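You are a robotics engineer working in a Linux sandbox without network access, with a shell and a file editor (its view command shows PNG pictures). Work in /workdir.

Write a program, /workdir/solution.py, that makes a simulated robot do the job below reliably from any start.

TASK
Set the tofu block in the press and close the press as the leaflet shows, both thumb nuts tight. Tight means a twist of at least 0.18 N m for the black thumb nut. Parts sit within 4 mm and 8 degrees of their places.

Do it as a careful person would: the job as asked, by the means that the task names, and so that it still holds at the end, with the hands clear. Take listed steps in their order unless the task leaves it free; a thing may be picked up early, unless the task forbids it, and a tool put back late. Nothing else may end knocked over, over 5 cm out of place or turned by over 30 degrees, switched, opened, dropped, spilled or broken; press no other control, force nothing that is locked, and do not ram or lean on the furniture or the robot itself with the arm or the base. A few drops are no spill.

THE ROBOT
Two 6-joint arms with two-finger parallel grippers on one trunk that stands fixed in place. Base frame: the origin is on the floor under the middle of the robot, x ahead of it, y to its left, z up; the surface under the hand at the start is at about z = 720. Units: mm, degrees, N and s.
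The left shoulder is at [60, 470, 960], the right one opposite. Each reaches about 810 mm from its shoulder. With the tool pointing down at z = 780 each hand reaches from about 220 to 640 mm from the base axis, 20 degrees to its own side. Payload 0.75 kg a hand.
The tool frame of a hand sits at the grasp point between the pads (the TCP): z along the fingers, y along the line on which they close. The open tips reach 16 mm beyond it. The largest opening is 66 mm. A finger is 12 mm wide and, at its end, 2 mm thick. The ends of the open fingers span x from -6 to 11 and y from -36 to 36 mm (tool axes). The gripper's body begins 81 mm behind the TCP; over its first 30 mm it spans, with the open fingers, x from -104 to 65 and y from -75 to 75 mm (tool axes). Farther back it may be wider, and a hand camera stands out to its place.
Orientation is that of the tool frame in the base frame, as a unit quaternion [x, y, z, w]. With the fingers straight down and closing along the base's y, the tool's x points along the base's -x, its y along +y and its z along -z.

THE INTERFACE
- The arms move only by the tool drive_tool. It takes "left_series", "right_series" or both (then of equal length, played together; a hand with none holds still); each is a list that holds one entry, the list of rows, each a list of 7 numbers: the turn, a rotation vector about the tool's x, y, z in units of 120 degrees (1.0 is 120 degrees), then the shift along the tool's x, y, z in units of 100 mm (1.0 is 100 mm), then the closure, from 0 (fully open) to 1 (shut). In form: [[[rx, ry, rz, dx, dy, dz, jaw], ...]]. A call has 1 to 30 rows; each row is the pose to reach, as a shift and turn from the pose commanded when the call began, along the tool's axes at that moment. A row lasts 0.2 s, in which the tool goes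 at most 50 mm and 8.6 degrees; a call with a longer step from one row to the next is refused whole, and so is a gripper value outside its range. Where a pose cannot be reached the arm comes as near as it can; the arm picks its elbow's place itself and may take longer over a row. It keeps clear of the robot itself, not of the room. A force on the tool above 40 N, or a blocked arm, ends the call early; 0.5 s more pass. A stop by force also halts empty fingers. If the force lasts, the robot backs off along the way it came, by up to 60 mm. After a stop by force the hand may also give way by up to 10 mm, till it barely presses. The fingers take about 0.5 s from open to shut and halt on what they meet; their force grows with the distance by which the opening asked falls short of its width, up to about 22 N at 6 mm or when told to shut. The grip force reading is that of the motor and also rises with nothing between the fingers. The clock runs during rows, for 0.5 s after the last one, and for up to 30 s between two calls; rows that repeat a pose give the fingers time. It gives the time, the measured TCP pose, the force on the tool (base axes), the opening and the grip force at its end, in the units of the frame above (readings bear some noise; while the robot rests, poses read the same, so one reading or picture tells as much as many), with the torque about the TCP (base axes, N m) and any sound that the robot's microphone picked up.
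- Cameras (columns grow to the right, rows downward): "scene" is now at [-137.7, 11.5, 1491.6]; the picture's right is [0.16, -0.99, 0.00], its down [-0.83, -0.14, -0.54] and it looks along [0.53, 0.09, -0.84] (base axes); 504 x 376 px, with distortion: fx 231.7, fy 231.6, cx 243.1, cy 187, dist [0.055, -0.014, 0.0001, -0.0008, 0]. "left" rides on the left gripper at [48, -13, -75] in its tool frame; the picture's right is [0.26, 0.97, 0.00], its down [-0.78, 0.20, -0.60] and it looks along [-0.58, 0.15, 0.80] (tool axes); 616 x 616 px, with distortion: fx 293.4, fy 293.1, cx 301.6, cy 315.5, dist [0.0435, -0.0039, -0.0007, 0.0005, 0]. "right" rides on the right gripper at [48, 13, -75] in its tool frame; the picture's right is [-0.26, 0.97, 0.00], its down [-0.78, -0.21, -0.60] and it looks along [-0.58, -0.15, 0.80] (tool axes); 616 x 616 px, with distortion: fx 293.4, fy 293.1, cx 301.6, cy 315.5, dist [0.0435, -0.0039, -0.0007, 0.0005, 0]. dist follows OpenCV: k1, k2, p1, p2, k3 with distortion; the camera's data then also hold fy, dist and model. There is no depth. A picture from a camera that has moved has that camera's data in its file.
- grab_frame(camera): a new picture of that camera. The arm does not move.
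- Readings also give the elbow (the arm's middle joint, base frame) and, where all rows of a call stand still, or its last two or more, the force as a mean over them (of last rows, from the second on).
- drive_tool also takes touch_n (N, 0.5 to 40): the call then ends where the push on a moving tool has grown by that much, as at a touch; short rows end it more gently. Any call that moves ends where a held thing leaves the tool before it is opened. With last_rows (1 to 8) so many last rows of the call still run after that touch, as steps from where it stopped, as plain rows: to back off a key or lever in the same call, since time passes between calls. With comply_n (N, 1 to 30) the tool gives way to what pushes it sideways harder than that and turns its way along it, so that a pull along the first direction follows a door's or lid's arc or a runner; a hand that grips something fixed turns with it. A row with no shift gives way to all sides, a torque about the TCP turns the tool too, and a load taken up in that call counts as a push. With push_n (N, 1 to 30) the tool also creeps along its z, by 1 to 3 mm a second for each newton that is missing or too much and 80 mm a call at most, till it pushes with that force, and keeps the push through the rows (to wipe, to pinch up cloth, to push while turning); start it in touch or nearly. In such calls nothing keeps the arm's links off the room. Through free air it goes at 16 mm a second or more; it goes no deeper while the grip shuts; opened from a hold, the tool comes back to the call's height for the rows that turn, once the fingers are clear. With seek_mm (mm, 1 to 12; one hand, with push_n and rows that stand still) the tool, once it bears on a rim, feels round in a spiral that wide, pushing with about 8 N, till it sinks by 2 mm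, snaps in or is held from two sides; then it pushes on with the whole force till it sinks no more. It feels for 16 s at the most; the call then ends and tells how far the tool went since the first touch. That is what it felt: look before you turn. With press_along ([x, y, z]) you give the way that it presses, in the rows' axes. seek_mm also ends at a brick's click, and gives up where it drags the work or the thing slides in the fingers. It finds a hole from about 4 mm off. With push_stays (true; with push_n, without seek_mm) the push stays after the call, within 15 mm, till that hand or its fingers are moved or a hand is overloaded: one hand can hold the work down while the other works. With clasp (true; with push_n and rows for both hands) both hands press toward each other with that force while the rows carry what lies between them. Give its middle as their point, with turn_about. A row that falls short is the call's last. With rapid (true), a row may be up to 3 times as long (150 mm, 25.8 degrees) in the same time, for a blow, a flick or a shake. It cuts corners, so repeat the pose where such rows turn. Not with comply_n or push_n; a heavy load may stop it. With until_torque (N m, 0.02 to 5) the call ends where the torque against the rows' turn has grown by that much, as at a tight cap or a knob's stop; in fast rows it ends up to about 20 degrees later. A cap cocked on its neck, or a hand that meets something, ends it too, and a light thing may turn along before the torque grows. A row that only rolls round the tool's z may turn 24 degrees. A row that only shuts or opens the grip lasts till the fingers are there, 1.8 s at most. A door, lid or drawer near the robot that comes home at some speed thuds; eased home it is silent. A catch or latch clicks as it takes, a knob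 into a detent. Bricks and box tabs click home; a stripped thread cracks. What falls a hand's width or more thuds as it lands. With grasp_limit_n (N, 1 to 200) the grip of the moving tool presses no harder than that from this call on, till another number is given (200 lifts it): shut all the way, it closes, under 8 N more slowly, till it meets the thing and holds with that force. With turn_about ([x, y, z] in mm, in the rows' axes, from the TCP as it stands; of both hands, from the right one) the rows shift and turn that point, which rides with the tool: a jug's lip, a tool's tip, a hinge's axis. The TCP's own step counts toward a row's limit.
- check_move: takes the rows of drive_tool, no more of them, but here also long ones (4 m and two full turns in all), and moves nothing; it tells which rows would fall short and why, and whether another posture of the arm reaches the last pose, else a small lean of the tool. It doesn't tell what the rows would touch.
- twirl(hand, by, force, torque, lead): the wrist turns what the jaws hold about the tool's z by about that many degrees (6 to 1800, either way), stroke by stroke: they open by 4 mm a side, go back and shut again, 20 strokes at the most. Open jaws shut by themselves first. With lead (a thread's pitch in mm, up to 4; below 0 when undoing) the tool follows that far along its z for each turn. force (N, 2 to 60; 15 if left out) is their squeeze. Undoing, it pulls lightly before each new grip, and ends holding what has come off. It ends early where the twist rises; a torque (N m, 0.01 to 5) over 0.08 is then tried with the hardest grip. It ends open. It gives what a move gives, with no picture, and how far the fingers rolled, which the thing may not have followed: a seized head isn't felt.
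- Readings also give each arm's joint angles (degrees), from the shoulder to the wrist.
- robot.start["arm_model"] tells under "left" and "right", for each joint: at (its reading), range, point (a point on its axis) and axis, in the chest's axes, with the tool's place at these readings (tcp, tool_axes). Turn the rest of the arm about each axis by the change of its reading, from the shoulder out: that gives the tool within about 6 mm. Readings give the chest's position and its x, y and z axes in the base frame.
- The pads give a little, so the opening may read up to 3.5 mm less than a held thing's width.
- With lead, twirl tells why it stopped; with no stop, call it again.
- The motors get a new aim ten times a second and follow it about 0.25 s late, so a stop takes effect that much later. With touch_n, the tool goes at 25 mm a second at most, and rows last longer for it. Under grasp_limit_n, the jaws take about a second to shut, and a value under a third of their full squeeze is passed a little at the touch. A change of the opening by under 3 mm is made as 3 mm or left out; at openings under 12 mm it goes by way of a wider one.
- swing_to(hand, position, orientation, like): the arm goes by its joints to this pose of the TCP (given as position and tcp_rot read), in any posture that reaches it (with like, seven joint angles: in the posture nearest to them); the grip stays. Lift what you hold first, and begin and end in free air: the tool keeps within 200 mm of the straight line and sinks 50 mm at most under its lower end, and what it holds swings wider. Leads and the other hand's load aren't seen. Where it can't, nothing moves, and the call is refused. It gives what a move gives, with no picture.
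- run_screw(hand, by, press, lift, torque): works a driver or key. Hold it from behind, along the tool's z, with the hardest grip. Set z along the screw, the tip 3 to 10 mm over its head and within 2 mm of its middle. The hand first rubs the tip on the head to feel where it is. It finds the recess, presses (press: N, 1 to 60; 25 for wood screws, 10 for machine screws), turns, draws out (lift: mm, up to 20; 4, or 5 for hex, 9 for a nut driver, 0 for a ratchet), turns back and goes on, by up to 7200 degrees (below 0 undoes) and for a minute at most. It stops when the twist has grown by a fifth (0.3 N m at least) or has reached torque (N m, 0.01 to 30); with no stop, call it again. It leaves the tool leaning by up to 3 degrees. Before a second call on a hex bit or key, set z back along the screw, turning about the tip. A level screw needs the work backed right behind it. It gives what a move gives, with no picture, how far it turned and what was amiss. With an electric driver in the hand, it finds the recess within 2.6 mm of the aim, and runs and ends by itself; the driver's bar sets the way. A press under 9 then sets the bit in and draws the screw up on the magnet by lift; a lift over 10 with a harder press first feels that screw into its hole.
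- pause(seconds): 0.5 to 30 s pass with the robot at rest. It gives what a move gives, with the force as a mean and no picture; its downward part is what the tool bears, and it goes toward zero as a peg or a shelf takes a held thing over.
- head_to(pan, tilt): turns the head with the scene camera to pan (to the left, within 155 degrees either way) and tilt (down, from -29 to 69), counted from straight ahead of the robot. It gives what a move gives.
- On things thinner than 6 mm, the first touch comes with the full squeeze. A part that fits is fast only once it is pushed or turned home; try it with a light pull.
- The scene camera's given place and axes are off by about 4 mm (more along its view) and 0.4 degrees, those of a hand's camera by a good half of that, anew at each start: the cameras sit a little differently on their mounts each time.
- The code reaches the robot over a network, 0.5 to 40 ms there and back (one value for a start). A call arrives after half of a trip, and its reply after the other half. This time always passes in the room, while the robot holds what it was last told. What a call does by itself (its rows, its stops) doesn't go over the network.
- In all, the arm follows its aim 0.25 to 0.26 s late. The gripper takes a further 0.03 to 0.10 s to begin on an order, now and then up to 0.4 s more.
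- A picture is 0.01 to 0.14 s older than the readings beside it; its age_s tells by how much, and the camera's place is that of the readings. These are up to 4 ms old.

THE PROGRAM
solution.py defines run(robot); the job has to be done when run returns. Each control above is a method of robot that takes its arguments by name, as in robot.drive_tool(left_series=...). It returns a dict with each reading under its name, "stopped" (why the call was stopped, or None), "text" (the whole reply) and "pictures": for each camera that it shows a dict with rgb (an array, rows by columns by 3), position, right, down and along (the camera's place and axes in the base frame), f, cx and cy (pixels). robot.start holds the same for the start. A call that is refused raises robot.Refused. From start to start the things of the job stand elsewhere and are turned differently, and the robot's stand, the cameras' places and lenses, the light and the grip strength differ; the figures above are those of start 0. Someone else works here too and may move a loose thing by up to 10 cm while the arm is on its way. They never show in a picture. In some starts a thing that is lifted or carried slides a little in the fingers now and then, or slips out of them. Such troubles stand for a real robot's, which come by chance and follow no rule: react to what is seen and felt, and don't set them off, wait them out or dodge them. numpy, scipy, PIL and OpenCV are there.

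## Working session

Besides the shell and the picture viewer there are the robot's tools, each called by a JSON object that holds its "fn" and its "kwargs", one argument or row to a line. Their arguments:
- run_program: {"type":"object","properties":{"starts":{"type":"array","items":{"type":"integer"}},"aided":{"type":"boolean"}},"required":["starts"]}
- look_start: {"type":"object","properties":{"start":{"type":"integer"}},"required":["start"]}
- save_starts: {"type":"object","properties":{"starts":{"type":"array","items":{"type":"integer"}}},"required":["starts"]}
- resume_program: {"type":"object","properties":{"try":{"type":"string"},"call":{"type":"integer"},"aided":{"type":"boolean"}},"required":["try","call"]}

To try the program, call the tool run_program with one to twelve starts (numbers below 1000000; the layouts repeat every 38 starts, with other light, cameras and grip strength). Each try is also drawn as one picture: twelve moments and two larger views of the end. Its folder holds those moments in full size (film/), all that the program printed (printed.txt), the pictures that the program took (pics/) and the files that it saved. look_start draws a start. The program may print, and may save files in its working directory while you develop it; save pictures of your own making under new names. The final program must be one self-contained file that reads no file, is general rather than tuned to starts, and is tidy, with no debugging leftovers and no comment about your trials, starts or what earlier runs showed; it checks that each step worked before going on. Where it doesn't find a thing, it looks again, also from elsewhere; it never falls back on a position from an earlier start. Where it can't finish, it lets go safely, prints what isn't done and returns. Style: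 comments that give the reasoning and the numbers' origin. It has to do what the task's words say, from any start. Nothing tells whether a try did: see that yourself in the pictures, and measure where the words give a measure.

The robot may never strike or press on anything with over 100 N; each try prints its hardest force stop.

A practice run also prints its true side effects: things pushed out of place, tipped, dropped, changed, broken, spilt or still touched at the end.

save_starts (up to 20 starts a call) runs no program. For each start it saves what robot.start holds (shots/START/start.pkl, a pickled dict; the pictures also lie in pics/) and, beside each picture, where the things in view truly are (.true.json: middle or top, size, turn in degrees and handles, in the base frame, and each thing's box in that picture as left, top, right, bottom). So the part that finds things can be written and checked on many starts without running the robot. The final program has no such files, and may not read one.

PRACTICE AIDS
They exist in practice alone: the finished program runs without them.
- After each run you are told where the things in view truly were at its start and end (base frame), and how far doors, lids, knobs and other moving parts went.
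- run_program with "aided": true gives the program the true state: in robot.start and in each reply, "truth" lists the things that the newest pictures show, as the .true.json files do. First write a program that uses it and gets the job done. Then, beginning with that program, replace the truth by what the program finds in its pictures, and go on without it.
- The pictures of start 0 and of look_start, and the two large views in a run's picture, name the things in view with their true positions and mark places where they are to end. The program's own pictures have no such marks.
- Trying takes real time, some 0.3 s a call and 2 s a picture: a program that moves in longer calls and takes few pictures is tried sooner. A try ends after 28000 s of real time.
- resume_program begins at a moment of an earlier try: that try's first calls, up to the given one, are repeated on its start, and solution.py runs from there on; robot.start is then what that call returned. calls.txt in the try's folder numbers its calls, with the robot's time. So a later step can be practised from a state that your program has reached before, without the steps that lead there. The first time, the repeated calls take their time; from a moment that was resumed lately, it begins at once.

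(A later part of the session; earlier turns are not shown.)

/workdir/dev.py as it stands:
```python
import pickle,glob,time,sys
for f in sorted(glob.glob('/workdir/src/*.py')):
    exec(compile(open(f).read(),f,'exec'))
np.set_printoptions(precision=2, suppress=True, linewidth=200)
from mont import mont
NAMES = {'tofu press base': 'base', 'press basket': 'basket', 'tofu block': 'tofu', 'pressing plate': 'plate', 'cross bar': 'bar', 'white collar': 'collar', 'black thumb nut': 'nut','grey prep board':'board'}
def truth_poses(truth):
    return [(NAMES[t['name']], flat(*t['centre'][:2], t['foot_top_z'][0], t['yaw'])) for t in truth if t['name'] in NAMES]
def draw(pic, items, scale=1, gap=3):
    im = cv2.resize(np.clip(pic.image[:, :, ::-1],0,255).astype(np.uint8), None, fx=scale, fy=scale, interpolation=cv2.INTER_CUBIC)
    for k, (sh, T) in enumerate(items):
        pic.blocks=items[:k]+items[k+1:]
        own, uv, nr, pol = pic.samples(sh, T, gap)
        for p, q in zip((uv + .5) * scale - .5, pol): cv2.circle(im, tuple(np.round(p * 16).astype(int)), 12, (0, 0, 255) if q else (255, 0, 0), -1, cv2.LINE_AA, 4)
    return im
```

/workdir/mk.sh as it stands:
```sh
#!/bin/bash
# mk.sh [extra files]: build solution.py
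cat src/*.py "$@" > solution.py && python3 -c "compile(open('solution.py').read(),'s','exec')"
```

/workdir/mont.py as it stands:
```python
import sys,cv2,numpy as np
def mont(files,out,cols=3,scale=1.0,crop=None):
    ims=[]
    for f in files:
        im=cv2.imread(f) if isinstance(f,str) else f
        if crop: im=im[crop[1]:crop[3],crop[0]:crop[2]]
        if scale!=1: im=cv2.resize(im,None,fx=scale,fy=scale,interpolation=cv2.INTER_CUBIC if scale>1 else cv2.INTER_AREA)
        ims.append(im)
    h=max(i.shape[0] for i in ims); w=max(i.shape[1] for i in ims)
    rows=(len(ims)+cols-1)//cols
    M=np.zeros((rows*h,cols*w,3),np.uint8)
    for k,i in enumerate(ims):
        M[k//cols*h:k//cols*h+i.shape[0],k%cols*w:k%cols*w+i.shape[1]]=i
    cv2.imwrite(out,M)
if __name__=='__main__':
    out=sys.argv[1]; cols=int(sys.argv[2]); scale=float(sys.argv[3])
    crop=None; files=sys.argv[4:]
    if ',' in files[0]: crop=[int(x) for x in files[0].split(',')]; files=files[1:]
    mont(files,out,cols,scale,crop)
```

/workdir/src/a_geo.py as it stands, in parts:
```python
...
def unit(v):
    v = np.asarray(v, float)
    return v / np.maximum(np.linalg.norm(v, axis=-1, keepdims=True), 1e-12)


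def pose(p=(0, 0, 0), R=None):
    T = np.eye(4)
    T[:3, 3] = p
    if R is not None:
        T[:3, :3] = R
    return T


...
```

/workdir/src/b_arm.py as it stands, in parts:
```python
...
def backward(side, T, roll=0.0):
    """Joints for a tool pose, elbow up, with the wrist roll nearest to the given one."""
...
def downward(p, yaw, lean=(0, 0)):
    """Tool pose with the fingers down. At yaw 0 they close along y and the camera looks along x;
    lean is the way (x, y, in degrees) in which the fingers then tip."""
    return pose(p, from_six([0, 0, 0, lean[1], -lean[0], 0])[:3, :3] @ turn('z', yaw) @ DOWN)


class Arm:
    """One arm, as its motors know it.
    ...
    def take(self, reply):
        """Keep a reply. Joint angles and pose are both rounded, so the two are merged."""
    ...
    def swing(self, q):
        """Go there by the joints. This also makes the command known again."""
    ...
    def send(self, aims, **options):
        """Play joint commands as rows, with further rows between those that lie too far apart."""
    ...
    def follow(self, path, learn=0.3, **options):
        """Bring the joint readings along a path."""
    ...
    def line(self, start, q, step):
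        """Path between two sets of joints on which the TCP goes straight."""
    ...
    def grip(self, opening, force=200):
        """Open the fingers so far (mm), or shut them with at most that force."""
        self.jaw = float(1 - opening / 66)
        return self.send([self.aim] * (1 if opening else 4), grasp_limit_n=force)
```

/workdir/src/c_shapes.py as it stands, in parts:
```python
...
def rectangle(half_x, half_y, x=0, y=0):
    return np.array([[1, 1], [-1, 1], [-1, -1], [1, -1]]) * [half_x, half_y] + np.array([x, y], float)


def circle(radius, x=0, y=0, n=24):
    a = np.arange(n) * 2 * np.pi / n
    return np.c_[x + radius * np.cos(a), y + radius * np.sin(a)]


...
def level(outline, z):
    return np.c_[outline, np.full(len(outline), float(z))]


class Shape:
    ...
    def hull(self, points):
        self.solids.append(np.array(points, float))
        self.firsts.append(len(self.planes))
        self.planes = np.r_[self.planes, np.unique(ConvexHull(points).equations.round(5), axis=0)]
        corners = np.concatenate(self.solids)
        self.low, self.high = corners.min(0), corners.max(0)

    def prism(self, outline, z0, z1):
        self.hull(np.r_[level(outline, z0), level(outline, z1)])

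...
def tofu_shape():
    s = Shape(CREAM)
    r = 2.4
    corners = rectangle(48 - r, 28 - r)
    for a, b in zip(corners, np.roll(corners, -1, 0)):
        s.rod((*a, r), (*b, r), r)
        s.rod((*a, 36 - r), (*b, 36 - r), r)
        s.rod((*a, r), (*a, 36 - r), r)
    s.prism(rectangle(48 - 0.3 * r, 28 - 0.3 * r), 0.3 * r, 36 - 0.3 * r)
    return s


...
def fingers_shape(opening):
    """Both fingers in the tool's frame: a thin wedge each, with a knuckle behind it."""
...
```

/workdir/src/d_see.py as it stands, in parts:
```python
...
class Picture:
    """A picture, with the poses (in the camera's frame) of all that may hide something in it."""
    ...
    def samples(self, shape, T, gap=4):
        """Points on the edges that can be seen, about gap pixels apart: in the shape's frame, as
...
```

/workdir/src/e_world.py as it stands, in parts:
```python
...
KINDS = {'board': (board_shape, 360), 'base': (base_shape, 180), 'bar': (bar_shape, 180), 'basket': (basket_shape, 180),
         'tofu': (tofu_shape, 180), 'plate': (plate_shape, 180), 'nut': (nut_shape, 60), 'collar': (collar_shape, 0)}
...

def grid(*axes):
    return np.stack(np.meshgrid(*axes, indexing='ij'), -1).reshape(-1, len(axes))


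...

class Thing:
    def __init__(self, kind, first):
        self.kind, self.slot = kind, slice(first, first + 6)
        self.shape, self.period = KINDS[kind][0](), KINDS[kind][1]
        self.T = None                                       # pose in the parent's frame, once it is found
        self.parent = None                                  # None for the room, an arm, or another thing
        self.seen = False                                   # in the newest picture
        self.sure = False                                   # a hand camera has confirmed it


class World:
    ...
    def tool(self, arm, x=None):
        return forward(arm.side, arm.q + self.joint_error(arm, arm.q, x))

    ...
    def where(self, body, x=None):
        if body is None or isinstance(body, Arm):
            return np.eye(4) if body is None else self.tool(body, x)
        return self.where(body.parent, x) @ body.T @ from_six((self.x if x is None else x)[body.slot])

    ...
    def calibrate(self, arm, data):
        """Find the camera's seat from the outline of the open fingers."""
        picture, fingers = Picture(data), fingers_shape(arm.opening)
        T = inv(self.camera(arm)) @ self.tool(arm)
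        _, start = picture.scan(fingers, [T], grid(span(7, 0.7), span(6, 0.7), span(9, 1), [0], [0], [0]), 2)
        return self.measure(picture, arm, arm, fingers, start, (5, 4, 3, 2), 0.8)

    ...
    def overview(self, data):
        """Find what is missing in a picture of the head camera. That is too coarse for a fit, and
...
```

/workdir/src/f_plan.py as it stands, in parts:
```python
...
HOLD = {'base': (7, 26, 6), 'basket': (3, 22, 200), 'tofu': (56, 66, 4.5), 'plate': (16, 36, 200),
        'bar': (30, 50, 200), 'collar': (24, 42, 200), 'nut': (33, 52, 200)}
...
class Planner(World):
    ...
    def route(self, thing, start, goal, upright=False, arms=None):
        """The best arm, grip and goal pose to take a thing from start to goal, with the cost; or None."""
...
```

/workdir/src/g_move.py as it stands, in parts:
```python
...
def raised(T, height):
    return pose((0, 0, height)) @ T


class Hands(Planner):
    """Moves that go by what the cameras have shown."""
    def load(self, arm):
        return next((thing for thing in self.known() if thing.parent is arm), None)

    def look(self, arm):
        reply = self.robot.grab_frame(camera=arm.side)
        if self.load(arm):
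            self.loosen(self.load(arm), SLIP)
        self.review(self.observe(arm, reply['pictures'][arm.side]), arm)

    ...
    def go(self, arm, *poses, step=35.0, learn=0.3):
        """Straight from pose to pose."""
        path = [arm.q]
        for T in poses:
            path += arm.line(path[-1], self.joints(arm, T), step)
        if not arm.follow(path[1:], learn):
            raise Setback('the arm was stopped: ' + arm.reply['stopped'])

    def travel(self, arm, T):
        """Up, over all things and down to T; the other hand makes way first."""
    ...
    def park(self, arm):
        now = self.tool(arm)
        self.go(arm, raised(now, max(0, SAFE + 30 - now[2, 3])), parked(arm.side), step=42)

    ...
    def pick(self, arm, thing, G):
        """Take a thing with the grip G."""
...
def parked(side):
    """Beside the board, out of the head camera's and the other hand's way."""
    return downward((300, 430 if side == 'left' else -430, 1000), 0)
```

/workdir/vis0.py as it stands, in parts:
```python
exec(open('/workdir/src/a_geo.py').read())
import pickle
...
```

{"fn": "run_program", "kwargs": {
  "starts": [13],
  "aided": true
}}

```text
start 13: the program crashed; ended at 90 s after 64 calls; force stops 0; side effects: none; picture: runs/012_start13/film.png
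truly, at the start (base frame, mm): press basket middle [476.0, 349.0, 752.0], turned -61.0 degrees; tofu block middle [300.0, 356.0, 747.0], turned -132.0 degrees; pressing plate middle [279.0, 170.0, 743.0], turned 81.0 degrees; cross bar middle [387.0, -105.0, 745.0], turned -90.0 degrees; white collar middle [335.0, -120.0, 734.0], turned 60.0 degrees; white collar middle [273.0, -180.0, 734.0], turned 148.0 degrees; black thumb nut middle [335.0, -59.0, 740.0], turned 128.0 degrees; black thumb nut middle [474.0, -96.0, 740.0], turned 26.0 degrees; tofu press base middle [437.0, 120.0, 782.0], turned -90.0 degrees; grey prep board middle [357.0, 120.0, 729.0], turned -90.0 degrees; tofu press leaflet middle [693.0, 127.0, 853.0], turned -83.0 degrees; red pusher middle [292.0, 690.0, 763.0], turned -90.0 degrees
truly, at the end (base frame, mm): press basket middle [437.0, 120.0, 760.0], turned -90.0 degrees; tofu block middle [332.0, 301.0, 747.0], turned -165.0 degrees; pressing plate middle [279.0, 170.0, 743.0], turned 81.0 degrees; cross bar middle [387.0, -105.0, 745.0], turned -90.0 degrees; white collar middle [335.0, -120.0, 734.0], turned 60.0 degrees; white collar middle [273.0, -180.0, 734.0], turned 148.0 degrees; black thumb nut middle [335.0, -59.0, 740.0], turned 128.0 degrees; black thumb nut middle [474.0, -96.0, 740.0], turned 26.0 degrees; grey prep board middle [357.0, 120.0, 729.0], turned -90.0 degrees; tofu press base middle [437.0, 120.0, 782.0], turned -90.0 degrees; black sign middle [218.0, -465.0, 762.0], turned -90.0 degrees; sign foot middle [217.0, -465.0, 731.0], turned -90.0 degrees; toothpick cup middle [217.0, -570.0, 755.0], turned 90.0 degrees; green napkin middle [421.0, -505.0, 738.0], its own corners [[493.0, -627.0, 721.0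], [466.0, -537.0, 721.0], [360.0, -457.0, 722.0], [491.0, -521.0, 721.0]], 21% lying open; tofu press leaflet middle [693.0, 127.0, 853.0], turned -83.0 degrees
98 boar0.70 bask0.94 | held [-1.  -0.   0.3 -0.3  2.2 -0.1] rel [-0.6 -0.5 15.3  0.   2.1] true [ 0. -1. 14.  0.]
   settle [ 0.28 -0.77  0.05] z -1.3
   settle [-1.56  0.99 -0.02] z -2.3
   settle [-0.53  1.09  0.04] z -2.7
   settle [-0.47 -0.9  -0.3 ] z -2.9
   settle [-1.17 -0.01 -0.29] z -3.8
  pic13 [46] l z785 base0.99 boar0.69 bask0.94 | held [-1.1  0.   0.3 -0.3  2.4 -0.2] rel [-0.1 -0.3 12.6 -0.3  2. ] true [ 1.  0. 12.  0.]
   settle [ 0.11 -0.21 -0.29] z -4.3
   sink [-0.01  0.13  1.42]
  pic14 [48] l z781 base0.99 boar0.68 bask0.95 | held [-1.1  0.   0.3 -0.3  2.3 -0.2] rel [ 0.  -0.1  8.4  0.1  2. ] true [1. 0. 8. 0.]
  pic15 [52] l z834 base0.97 boar0.78 bar0.92 plat1.00 bask0.98 nut0.92 nut0.94 coll0.60! coll0.70
   placed [0.24 0.3  0.67 0.1  0.18 0.07]
tofu (np.float64(22.27520676877044), 'left', array([  2.  ,   0.  ,  34.75,   0.  , 180.  ,   0.  ]))
  pic16 [55] l z825 boar0.59! tofu0.63
  pic17 [58] l z789 boar0.44! tofu0.62
   settle [0.42 0.01 0.06] z 1.4
   sink [-0.7  -1.06 -0.37]
   gripped 51.1 4.6
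  pic18 [63] l z796 boar0.41! tofu0.61! | held [ 1.9  0.8  0.8  0.3 -0.1 -0.1] rel [237.1 135.6  32.2 -42.    0.9] true [237. 136.  26. -42.]
   [64] drive_tool STOPPED: stopped in row 12 (left hand): the held thing left the tool; the commanded pose is now the measured one
   [64] sound ['heard: thud']
calls 64 pics 19 sim 90 real 132
Traceback (most recent call last):
  File "solution.py", line 1219, in run
    try: _run(spy)
         ~~~~^^^^^
  File "solution.py", line 1172, in run
    w.place(a,t,lambda:w.where(w.base)@rel,SEATS[t.kind][1]-SEATS[t.kind][0])
    ~~~~~~~^^^^^^^^^^^^^^^^^^^^^^^^^^^^^^^^^^^^^^^^^^^^^^^^^^^^^^^^^^^^^^^^^^
  File "solution.py", line 1129, in place
    self.travel(arm, tool_goal(entry + 30))
    ~~~~~~~~~~~^^^^^^^^^^^^^^^^^^^^^^^^^^^^
  File "solution.py", line 1071, in travel
    self.go(arm, *[raised(U, SAFE - U[2, 3]) for U in (now, T) if U[2, 3] < SAFE], T)
    ~~~~~~~^^^^^^^^^^^^^^^^^^^^^^^^^^^^^^^^^^^^^^^^^^^^^^^^^^^^^^^^^^^^^^^^^^^^^^^^^^
  File "solution.py", line 1061, in go
    raise Setback('the arm was stopped: ' + arm.reply['stopped'])
<run_path>.Setback: the arm was stopped: stopped in row 12 (left hand): the held thing left the tool; the commanded pose is now the measured one
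```

```bash
cd /workdir; head -60 runs/012_start13/printed.txt | cut -c1-230; cat > show.py <<'E'
"""show.py RUN cols scale idx [overlay=1] [crop]"""
from dev import *
log=pickle.load(open(glob.glob('runs/'+sys.argv[1]+'*/log.pkl')[0],'rb'))
shapes={k:v[0]() for k,v in KINDS.items()}
ims=[]; sc=float(sys.argv[3]); ov=int(sys.argv[5]) if len(sys.argv)>5 else 1
for i in eval(sys.argv[4]):
    l=log[i]; d=dict(l['pic'],rgb=cv2.imdecode(l['pic']['rgb'],1)); pic=Picture(d)
    im=cv2.resize(np.clip(pic.image[:, :, ::-1],0,255).astype(np.uint8), None, fx=sc, fy=sc, interpolation=cv2.INTER_CUBIC if sc>1 else cv2.INTER_AREA)
    items=[(shapes[k],T) for k,T in l['poses'] if k!='board']+[(fingers_shape(l['opening']),l['tool'])]
    for k,(sh,T) in enumerate((items+[(shapes[k],T) for k,T in l['poses'] if k=='board'])*ov):
        pic.blocks=items[:k]+items[k+1:]
        own,uv,nr,pol=pic.samples(sh,T,5/sc**.5)
        for p,q in zip((uv+.5)*sc-.5,pol): cv2.circle(im,tuple(np.round(p*16).astype(int)),10,(0,0,255) if q else (255,0,0),-1,cv2.LINE_AA,4)
    im=cv2.rotate(im,cv2.ROTATE_180)
    if len(sys.argv)>6: x0,y0,x1,y1=[int(sc*int(a)) for a in sys.argv[6].split(',')]; im=im[y0:y1,x0:x1].copy()
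    cv2.putText(im,str(i),(5,25),0,0.9,(0,255,255),2); ims.append(im)
mont(ims,'v/a.png',int(sys.argv[2]),1)
E
python3 show.py 012 3 0.9 "[9,10,12,16,17,18]"
```

```text
['stopped', 'text', 'taken', 'truth', 'pictures']
['stopped', 'text', 'time_s', 'left_position', 'left_tcp_rot', 'left_force', 'left_moment', 'left_opening', 'left_grip_force', 'left_joint angles', 'left_elbow', 'right_position', 'right_tcp_rot', 'right_force', 'right_moment', 'r
cal True
  pic0 [7] l z1004 base0.78 boar0.42! bar0.97 plat0.96 tofu0.92 bask0.94 nut0.93 nut0.91
  pic1 [9] l z999 base0.60! boar0.65! bar0.96 plat0.90 nut0.93 nut0.87 coll0.68!
  pic2 [11] l z958 base0.93 boar0.98 bar0.80 plat0.75 bask0.72 nut0.77 coll0.83
  pic3 [13] l z984 base0.97 boar0.98 plat0.85 tofu0.90 bask0.97
['stopped', 'text', 'time_s', 'left_position', 'left_tcp_rot', 'left_force', 'left_moment', 'left_opening', 'left_grip_force', 'left_joint angles', 'left_elbow', 'right_position', 'right_tcp_rot', 'right_force', 'right_moment', 'r
cal True
  pic4 [17] r z999 base0.79 boar0.72 bar1.00 plat0.94 tofu0.73 bask0.70 nut0.91 nut0.92 coll0.64
  pic5 [19] r z1000 base0.84 boar0.73 bar0.95 plat0.91 tofu0.91 bask0.74 nut0.90 nut0.75 coll0.81 coll0.88
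  pic6 [21] r z961 base0.97 boar0.98 bar0.76 plat0.60! nut0.93 nut0.78 coll0.93
  pic7 [23] r z984 boar0.97 bar0.97 nut0.77 coll0.76 coll0.79
basket (np.float64(2.590563599999939), 'left', array([-34.  ,  31.5 ,  42.75, 180.  ,  -0.  ,   0.  ]))
  pic8 [26] l z837 base0.90 boar0.73 bask0.98 nut0.80
  pic9 [29] l z796 base1.00 boar1.00 bask0.96
   settle [-2.82  0.11  0.02] z -2.5
   settle [ 1.5  -0.55 -0.12] z -3.2
   settle [ 1.14 -0.    0.26] z -3.4
   sink [ 0.25 -0.45  0.33]
   gripped 2.1 22.6
  pic10 [36] l z794 bask0.81 | held [-0.6 -0.   0.4 -0.2  0.2 -0.2] rel [230.1 -35.8  22.2  28.4   0.9] true [230. -36.  22.  29.]
  pic11 [38] l z812 base0.99 boar0.69 plat1.00 bask0.84 | held [-0.6 -0.   0.4 -0.3  0.2 -0.2] rel [ 0.1 -0.9 40.4  0.1  0.4] true [ 0. -1. 41.  0.]
  pic12 [40] l z788 base0.98 boar0.70 bask0.94 | held [-1.  -0.   0.3 -0.3  2.2 -0.1] rel [-0.6 -0.5 15.3  0.   2.1] true [ 0. -1. 14.  0.]
   settle [ 0.28 -0.77  0.05] z -1.3
   settle [-1.56  0.99 -0.02] z -2.3
   settle [-0.53  1.09  0.04] z -2.7
   settle [-0.47 -0.9  -0.3 ] z -2.9
   settle [-1.17 -0.01 -0.29] z -3.8
  pic13 [46] l z785 base0.99 boar0.69 bask0.94 | held [-1.1  0.   0.3 -0.3  2.4 -0.2] rel [-0.1 -0.3 12.6 -0.3  2. ] true [ 1.  0. 12.  0.]
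   settle [ 0.11 -0.21 -0.29] z -4.3
   sink [-0.01  0.13  1.42]
  pic14 [48] l z781 base0.99 boar0.68 bask0.95 | held [-1.1  0.   0.3 -0.3  2.3 -0.2] rel [ 0.  -0.1  8.4  0.1  2. ] true [1. 0. 8. 0.]
  pic15 [52] l z834 base0.97 boar0.78 bar0.92 plat1.00 bask0.98 nut0.92 nut0.94 coll0.60! coll0.70
   placed [0.24 0.3  0.67 0.1  0.18 0.07]
tofu (np.float64(22.27520676877044), 'left', array([  2.  ,   0.  ,  34.75,   0.  , 180.  ,   0.  ]))
  pic16 [55] l z825 boar0.59! tofu0.63
  pic17 [58] l z789 boar0.44! tofu0.62
   settle [0.42 0.01 0.06] z 1.4
   sink [-0.7  -1.06 -0.37]
   gripped 51.1 4.6
  pic18 [63] l z796 boar0.41! tofu0.61! | held [ 1.9  0.8  0.8  0.3 -0.1 -0.1] rel [237.1 135.6  32.2 -42.    0.9] true [237. 136.  26. -42.]
   [64] drive_tool STOPPED: stopped in row 12 (left hand): the held thing left the tool; the commanded pose is now the measured one
   [64] sound ['heard: thud']
calls 64 pics 19 sim 90 real 132
Traceback (most recent call last):
  File "solution.py", line 1219, in run
    try: _run(spy)
         ~~~~^^^^^
  File "solution.py", line 1172, in run
    w.place(a,t,lambda:w.where(w.base)@rel,SEATS[t.kind][1]-SEATS[t.kind][0])
    ~~~~~~~^^^^^^^^^^^^^^^^^^^^^^^^^^^^^^^^^^^^^^^^^^^^^^^^^^^^^^^^^^^^^^^^^^
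  File "solution.py", line 1129, in place
    self.travel(arm, tool_goal(entry + 30))
    ~~~~~~~~~~~^^^^^^^^^^^^^^^^^^^^^^^^^^^^
  File "solution.py", line 1071, in travel
```

View /workdir/v/a.png

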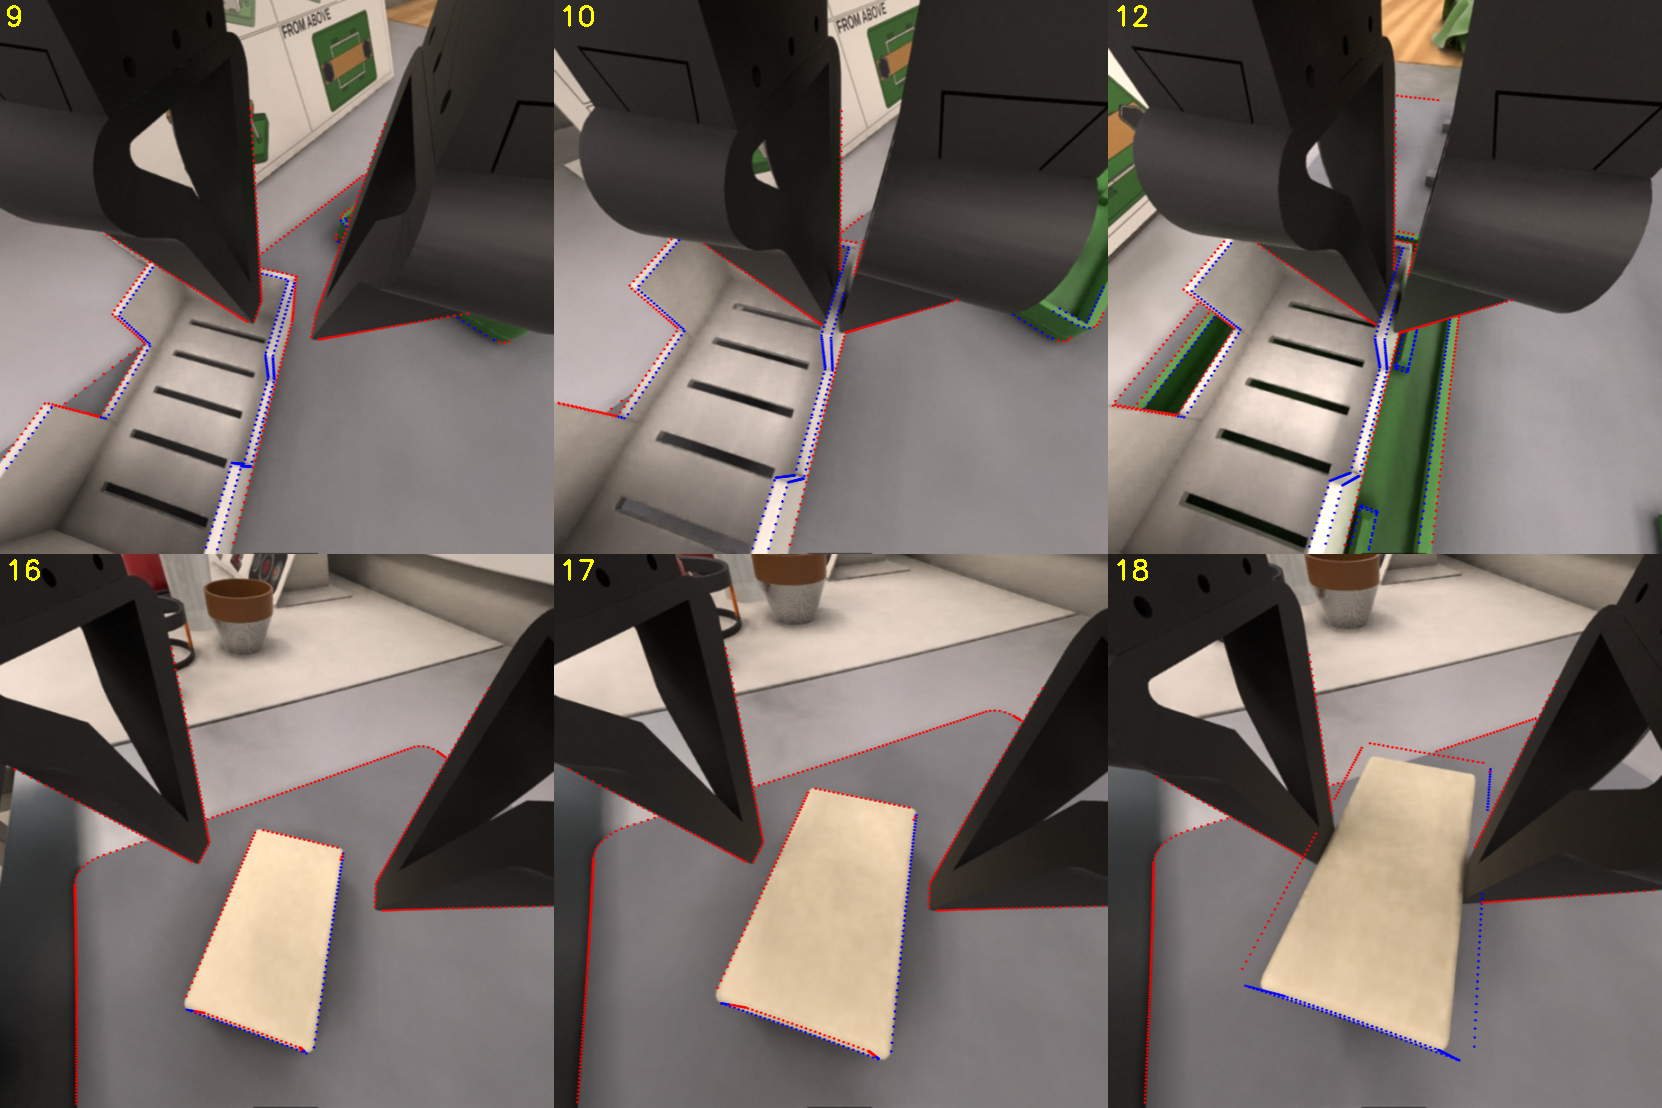

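```bash
cd /workdir; cat > exp4.py <<'E'

def run(robot):
    a=Arm(robot,'left'); b=Arm(robot,'right'); b.swing(backward('right',parked('right')))
    a.swing(backward('left',downward((430,60,960),-90)))
    q=backward('left',downward((430,60,900),-90)); a.follow(a.line(a.q,q,8))
    q0=a.q.copy(); print('trail',a.q-a.aim)
    for k in range(4):
        a.take(robot.pause(seconds=1)); print('pause',a.q-q0)
    for k in range(3):
        a.send([a.aim]); print('same',a.q-q0)
    for j in (3,4,0,5):
        print('joint',j); q0=a.q.copy(); a0=a.aim.copy(); out=[]
        for d in [.1]*7+[-.1]*11+[.3]*4+[-.3]*4:
            aim=a.aim.copy(); aim[j]+=d; a.send([aim]); out.append('%.1f:%.2f'%(a.aim[j]-a0[j],a.q[j]-q0[j]))
        print(' '.join(out)); print('  others',a.q-q0, 'trail',a.q-a.aim)
E
./mk.sh exp4.py devlog.py
```

```text
(no output)
```

{"fn": "run_program", "kwargs": {
  "starts": [13,0],
  "aided": true
}}

```text
start 13: the program ran to its end; ended at 91 s after 114 calls; force stops 0; side effects: none; picture: runs/013_start13/film.png
truly, at the start (base frame, mm): press basket middle [476.0, 349.0, 752.0], turned -61.0 degrees; tofu block middle [300.0, 356.0, 747.0], turned -132.0 degrees; pressing plate middle [279.0, 170.0, 743.0], turned 81.0 degrees; cross bar middle [387.0, -105.0, 745.0], turned -90.0 degrees; white collar middle [335.0, -120.0, 734.0], turned 60.0 degrees; white collar middle [273.0, -180.0, 734.0], turned 148.0 degrees; black thumb nut middle [335.0, -59.0, 740.0], turned 128.0 degrees; black thumb nut middle [474.0, -96.0, 740.0], turned 26.0 degrees; tofu press base middle [437.0, 120.0, 782.0], turned -90.0 degrees; grey prep board middle [357.0, 120.0, 729.0], turned -90.0 degrees; tofu press leaflet middle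 [693.0, 127.0, 853.0], turned -83.0 degrees; red pusher middle [292.0, 690.0, 763.0], turned -90.0 degrees
truly, at the end (base frame, mm): press basket middle [476.0, 349.0, 752.0], turned -61.0 degrees; tofu block middle [300.0, 356.0, 747.0], turned -132.0 degrees; pressing plate middle [279.0, 170.0, 743.0], turned 81.0 degrees; cross bar middle [387.0, -105.0, 745.0], turned -90.0 degrees; white collar middle [335.0, -120.0, 734.0], turned 60.0 degrees; white collar middle [273.0, -180.0, 734.0], turned 148.0 degrees; black thumb nut middle [335.0, -59.0, 740.0], turned 128.0 degrees; black thumb nut middle [474.0, -96.0, 740.0], turned 26.0 degrees; tofu press base middle [437.0, 120.0, 782.0], turned -90.0 degrees; grey prep board middle [357.0, 120.0, 729.0], turned -90.0 degrees; black sign middle [218.0, -465.0, 762.0], turned -90.0 degrees; sign foot middle [217.0, -465.0, 731.0], turned -90.0 degrees; tofu press leaflet middle [693.0, 127.0, 853.0], turned -83.0 degrees; toothpick cup middle [217.0, -570.0, 755.0], turned 90.0 degrees; green napkin middle [421.0, -505.0, 738.0], its own corners [[493.0, -627.0, 721.0], [466.0, -537.0, 721.0], [360.0, -457.0, 722.0], [491.0, -521.0, 721.0]], 21% lying open
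trail [ 0.13  0.32  1.29  0.23 -0.83  0.03]
pause [-0.01 -0.    0.08 -0.   -0.03 -0.  ]
pause [-0.02  0.01  0.14 -0.05 -0.05 -0.  ]
pause [-0.02  0.02  0.17 -0.05 -0.06 -0.  ]
pause [-0.02  0.01  0.27 -0.05 -0.14 -0.01]
same [-0.02 -0.01  0.34 -0.06 -0.17 -0.01]
same [-0.02  0.    0.36 -0.06 -0.17 -0.01]
same [-0.03  0.04  0.38 -0.06 -0.16 -0.01]
joint 3
0.1:0.04 0.2:0.05 0.3:0.05 0.4:0.05 0.5:0.05 0.6:0.05 0.7:0.74 0.6:0.43 0.5:0.43 0.4:0.42 0.3:0.41 0.2:0.41 0.1:0.19 0.0:0.25 -0.1:-0.16 -0.2:-0.23 -0.3:-0.23 -0.4:-0.23 -0.1:-0.24 0.2:-0.18 0.5:0.30 0.8:0.30 0.5:0.31 0.2:0.30 -0.1:-0.08 -0.4:-0.51
  others [-0.13  0.49 -1.08 -0.51  0.85 -0.03] trail [-0.04  0.86  0.59  0.06 -0.15 -0.01]
joint 4
0.1:-0.03 0.2:0.12 0.3:0.08 0.4:0.08 0.5:0.08 0.6:0.11 0.7:0.08 0.6:0.08 0.5:0.09 0.4:0.14 0.3:0.36 0.2:0.35 0.1:0.39 0.0:0.38 -0.1:0.37 -0.2:0.37 -0.3:-0.31 -0.4:-0.32 -0.1:-0.32 0.2:0.28 0.5:0.28 0.8:0.29 0.5:0.28 0.2:0.27 -0.1:-0.01 -0.4:-0.15
  others [ 0.    0.09  0.1   0.15 -0.15 -0.01] trail [-0.03  0.95  0.68  0.22  0.1  -0.02]
joint 0
0.1:0.01 0.2:0.01 0.3:0.01 0.4:0.16 0.5:0.29 0.6:0.45 0.7:0.49 0.6:0.50 0.5:0.51 0.4:0.49 0.3:0.43 0.2:0.38 0.1:0.20 0.0:0.15 -0.1:0.05 -0.2:-0.09 -0.3:-0.15 -0.4:-0.23 -0.1:-0.22 0.2:0.12 0.5:0.34 0.8:0.72 0.5:0.73 0.2:0.55 -0.1:0.17 -0.4:-0.15
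  others [-0.15  0.05 -0.03 -0.08 -0.26  0.13] trail [ 0.22  1.    0.65  0.13 -0.16  0.12]
joint 5
0.1:-0.00 0.2:-0.00 0.3:-0.01 0.4:0.10 0.5:0.10 0.6:0.11 0.7:0.29 0.6:0.29 0.5:0.29 0.4:0.29 0.3:0.29 0.2:0.28 0.1:0.28 0.0:0.28 -0.1:0.09 -0.2:-0.03 -0.3:-0.03 -0.4:-0.04 -0.1:-0.10 0.2:0.09 0.5:0.08 0.8:0.33 0.5:0.33 0.2:0.33 -0.1:-0.04 -0.4:-0.05
  others [-0.12  0.    0.15 -0.06 -0.19 -0.05] trail [ 0.09  1.    0.8   0.07 -0.34  0.47]
calls 114 pics 0 sim 91 real 85

start 0: the program ran to its end; ended at 92 s after 114 calls; force stops 0; side effects: none; picture: runs/013_start0/film.png
truly, at the start (base frame, mm): press basket middle [526.0, 248.0, 752.0], turned 97.0 degrees; tofu block middle [319.0, 313.0, 747.0], turned 51.0 degrees; pressing plate middle [298.0, 106.0, 743.0], turned -117.0 degrees; cross bar middle [437.0, -205.0, 745.0], turned -90.0 degrees; white collar middle [387.0, -370.0, 725.0], turned -101.0 degrees; white collar middle [361.0, -273.0, 734.0], turned 171.0 degrees; black thumb nut middle [309.0, -34.0, 740.0], turned -139.0 degrees; black thumb nut middle [294.0, -255.0, 740.0], turned -162.0 degrees; grey prep board middle [407.0, 20.0, 729.0], turned -90.0 degrees; tofu press base middle [487.0, 20.0, 782.0], turned -90.0 degrees
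truly, at the end (base frame, mm): press basket middle [526.0, 248.0, 752.0], turned 97.0 degrees; tofu block middle [319.0, 313.0, 747.0], turned 51.0 degrees; pressing plate middle [298.0, 106.0, 743.0], turned -117.0 degrees; cross bar middle [437.0, -205.0, 745.0], turned -90.0 degrees; white collar middle [387.0, -370.0, 725.0], turned -101.0 degrees; white collar middle [361.0, -273.0, 734.0], turned 171.0 degrees; black thumb nut middle [309.0, -34.0, 740.0], turned -139.0 degrees; black thumb nut middle [294.0, -255.0, 740.0], turned -162.0 degrees; tofu press base middle [487.0, 20.0, 782.0], turned -90.0 degrees; grey prep board middle [407.0, 20.0, 729.0], turned -90.0 degrees; black sign middle [268.0, -565.0, 762.0], turned -90.0 degrees; sign foot middle [267.0, -565.0, 731.0], turned -90.0 degrees; tofu press leaflet middle [745.0, -13.0, 853.0], turned -96.0 degrees; toothpick cup middle [267.0, -670.0, 755.0], turned 90.0 degrees; green napkin middle [471.0, -605.0, 738.0], its own corners [[543.0, -727.0, 721.0], [516.0, -637.0, 721.0], [410.0, -557.0, 722.0], [541.0, -621.0, 721.0]], 21% lying open
trail [-0.16  0.34 -0.05  0.22  0.41 -0.12]
pause [ 0.01  0.06  0.09  0.   -0.08  0.01]
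pause [-0.    0.06  0.24 -0.   -0.15 -0.  ]
pause [ 0.    0.1   0.26 -0.   -0.13  0.  ]
pause [ 0.03  0.11  0.32  0.   -0.19  0.01]
same [ 0.03  0.12  0.32  0.   -0.19  0.01]
same [ 0.03  0.14  0.32  0.   -0.17  0.01]
same [ 0.03  0.17  0.31  0.   -0.16  0.01]
joint 3
0.1:-0.00 0.2:0.00 0.3:0.00 0.4:0.00 0.5:0.01 0.6:0.49 0.7:0.54 0.6:0.53 0.5:0.53 0.4:0.53 0.3:0.21 0.2:0.17 0.1:0.17 -0.0:0.17 -0.1:0.11 -0.2:-0.22 -0.3:-0.22 -0.4:-0.22 -0.1:-0.22 0.2:-0.22 0.5:0.11 0.8:0.59 0.5:0.59 0.2:0.01 -0.1:0.00 -0.4:-0.65
  others [ 0.1   0.34  0.1  -0.65 -0.23  0.06] trail [-0.04  0.84  0.37 -0.03  0.02 -0.05]
joint 4
0.1:0.04 0.2:0.04 0.3:0.05 0.4:0.00 0.5:0.03 0.6:0.60 0.7:0.62 0.6:0.66 0.5:0.69 0.4:0.72 0.3:0.23 0.2:0.32 0.1:0.32 0.0:0.60 -0.1:-0.25 -0.2:-0.30 -0.3:-0.30 -0.4:-0.30 -0.1:-0.40 0.2:-0.30 0.5:-0.00 0.8:0.07 0.5:0.28 0.2:0.15 -0.1:0.12 -0.4:0.03
  others [ 0.03  0.16 -0.01  0.12  0.03  0.04] trail [-0.    1.01  0.36  0.09  0.45 -0.01]
joint 0
0.1:0.00 0.2:0.01 0.3:0.02 0.4:0.10 0.5:0.45 0.6:0.43 0.7:0.45 0.6:0.48 0.5:0.48 0.4:0.48 0.3:0.47 0.2:0.36 0.1:0.28 0.0:0.19 -0.1:0.08 -0.2:-0.13 -0.3:-0.21 -0.4:-0.26 -0.1:-0.28 0.2:0.00 0.5:0.36 0.8:0.69 0.5:0.62 0.2:0.31 -0.1:0.04 -0.4:-0.26
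  others [-0.26  0.13 -0.08 -0.01 -0.25 -0.1 ] trail [ 0.14  1.14  0.28  0.09  0.2  -0.1 ]
joint 5
0.1:-0.00 0.2:-0.01 0.3:-0.01 0.4:0.40 0.5:0.51 0.6:0.49 0.7:0.48 0.6:0.48 0.5:0.48 0.4:0.48 0.3:0.49 0.2:0.49 0.1:0.49 0.0:-0.08 -0.1:-0.08 -0.2:-0.09 -0.3:-0.09 -0.4:-0.09 -0.1:-0.10 0.2:0.22 0.5:0.28 0.8:0.40 0.5:0.45 0.2:0.41 -0.1:0.13 -0.4:-0.27
  others [-0.16  0.04 -0.02 -0.04 -0.17 -0.27] trail [-0.02  1.17  0.25  0.04  0.03  0.02]
calls 114 pics 0 sim 92 real 87
```

```bash
cd /workdir; python3 - <<'E'
s=open('src/c_shapes.py').read()
s=s.replace('''    s.prism(rectangle(48 - 0.3 * r, 28 - 0.3 * r), 0.3 * r, 36 - 0.3 * r)
''','''    ways = grid(*[(-1, 0, 1)] * 3)
    s.hull((np.r_[level(corners, r), level(corners, 36 - r)][:, None] + r * unit(ways)).reshape(-1, 3))
''')
open('src/c_shapes.py','w').write(s)
s=open('src/e_world.py').read()
a=s.index("def grid("); b=s.index("class Thing")
g=s[a:b]; s=s[:a]+s[b:]
open('src/e_world.py','w').write(s)
open('src/a_geo.py','a').write("\n\n"+g.rstrip()+"\n")
E
cat > exp4.py <<'E'

def run(robot):
    w=Hands(robot)
    for a in w.arms: a.swing(backward(a.side,parked(a.side)))
    robot.head_to(pan=0,tilt=55)
    w.overview(robot.grab_frame(camera='scene')['pictures']['scene'])
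    a=w.left
    for k,(p,yaw) in enumerate((((400,330,1000),-90),((330,300,980),0))):
        w.travel(a,downward(p,yaw))
        if k==0: w.calibrate(a,robot.grab_frame(camera=a.side)['pictures'][a.side])
        w.look(a)
    t=w.tofu; T=w.where(t)
    force=min(((313,5.5),(238,6.3),(274,7.0),(327,9)),key=lambda p:abs(p[0]-T[1,3]))[1]
    HOLD['tofu']=(56,66,force); print('FORCE',force)
    _,a,G,end=w.route(t,T,T); w.G=G
    w.pick(a,t,G); w.look(a)
    w.go(a,raised(w.tool(a),30),step=6); w.look(a); print(a.opening,a.reply['left_grip_force'],a.reply['left_force'])
    a.take(robot.pause(seconds=8)); w.look(a); print(a.opening,a.reply['left_grip_force'],a.reply['left_force'])
    U=w.tool(a); w.go(a,raised(U,100),pose((60,0,100))@U,U); w.look(a)
    w.go(a,raised(U,-25),step=6); a.grip(66,force); w.go(a,raised(U,20)); w.look(a); w.park(a)
E
./mk.sh exp4.py devlog.py
```

```text
(no output)
```

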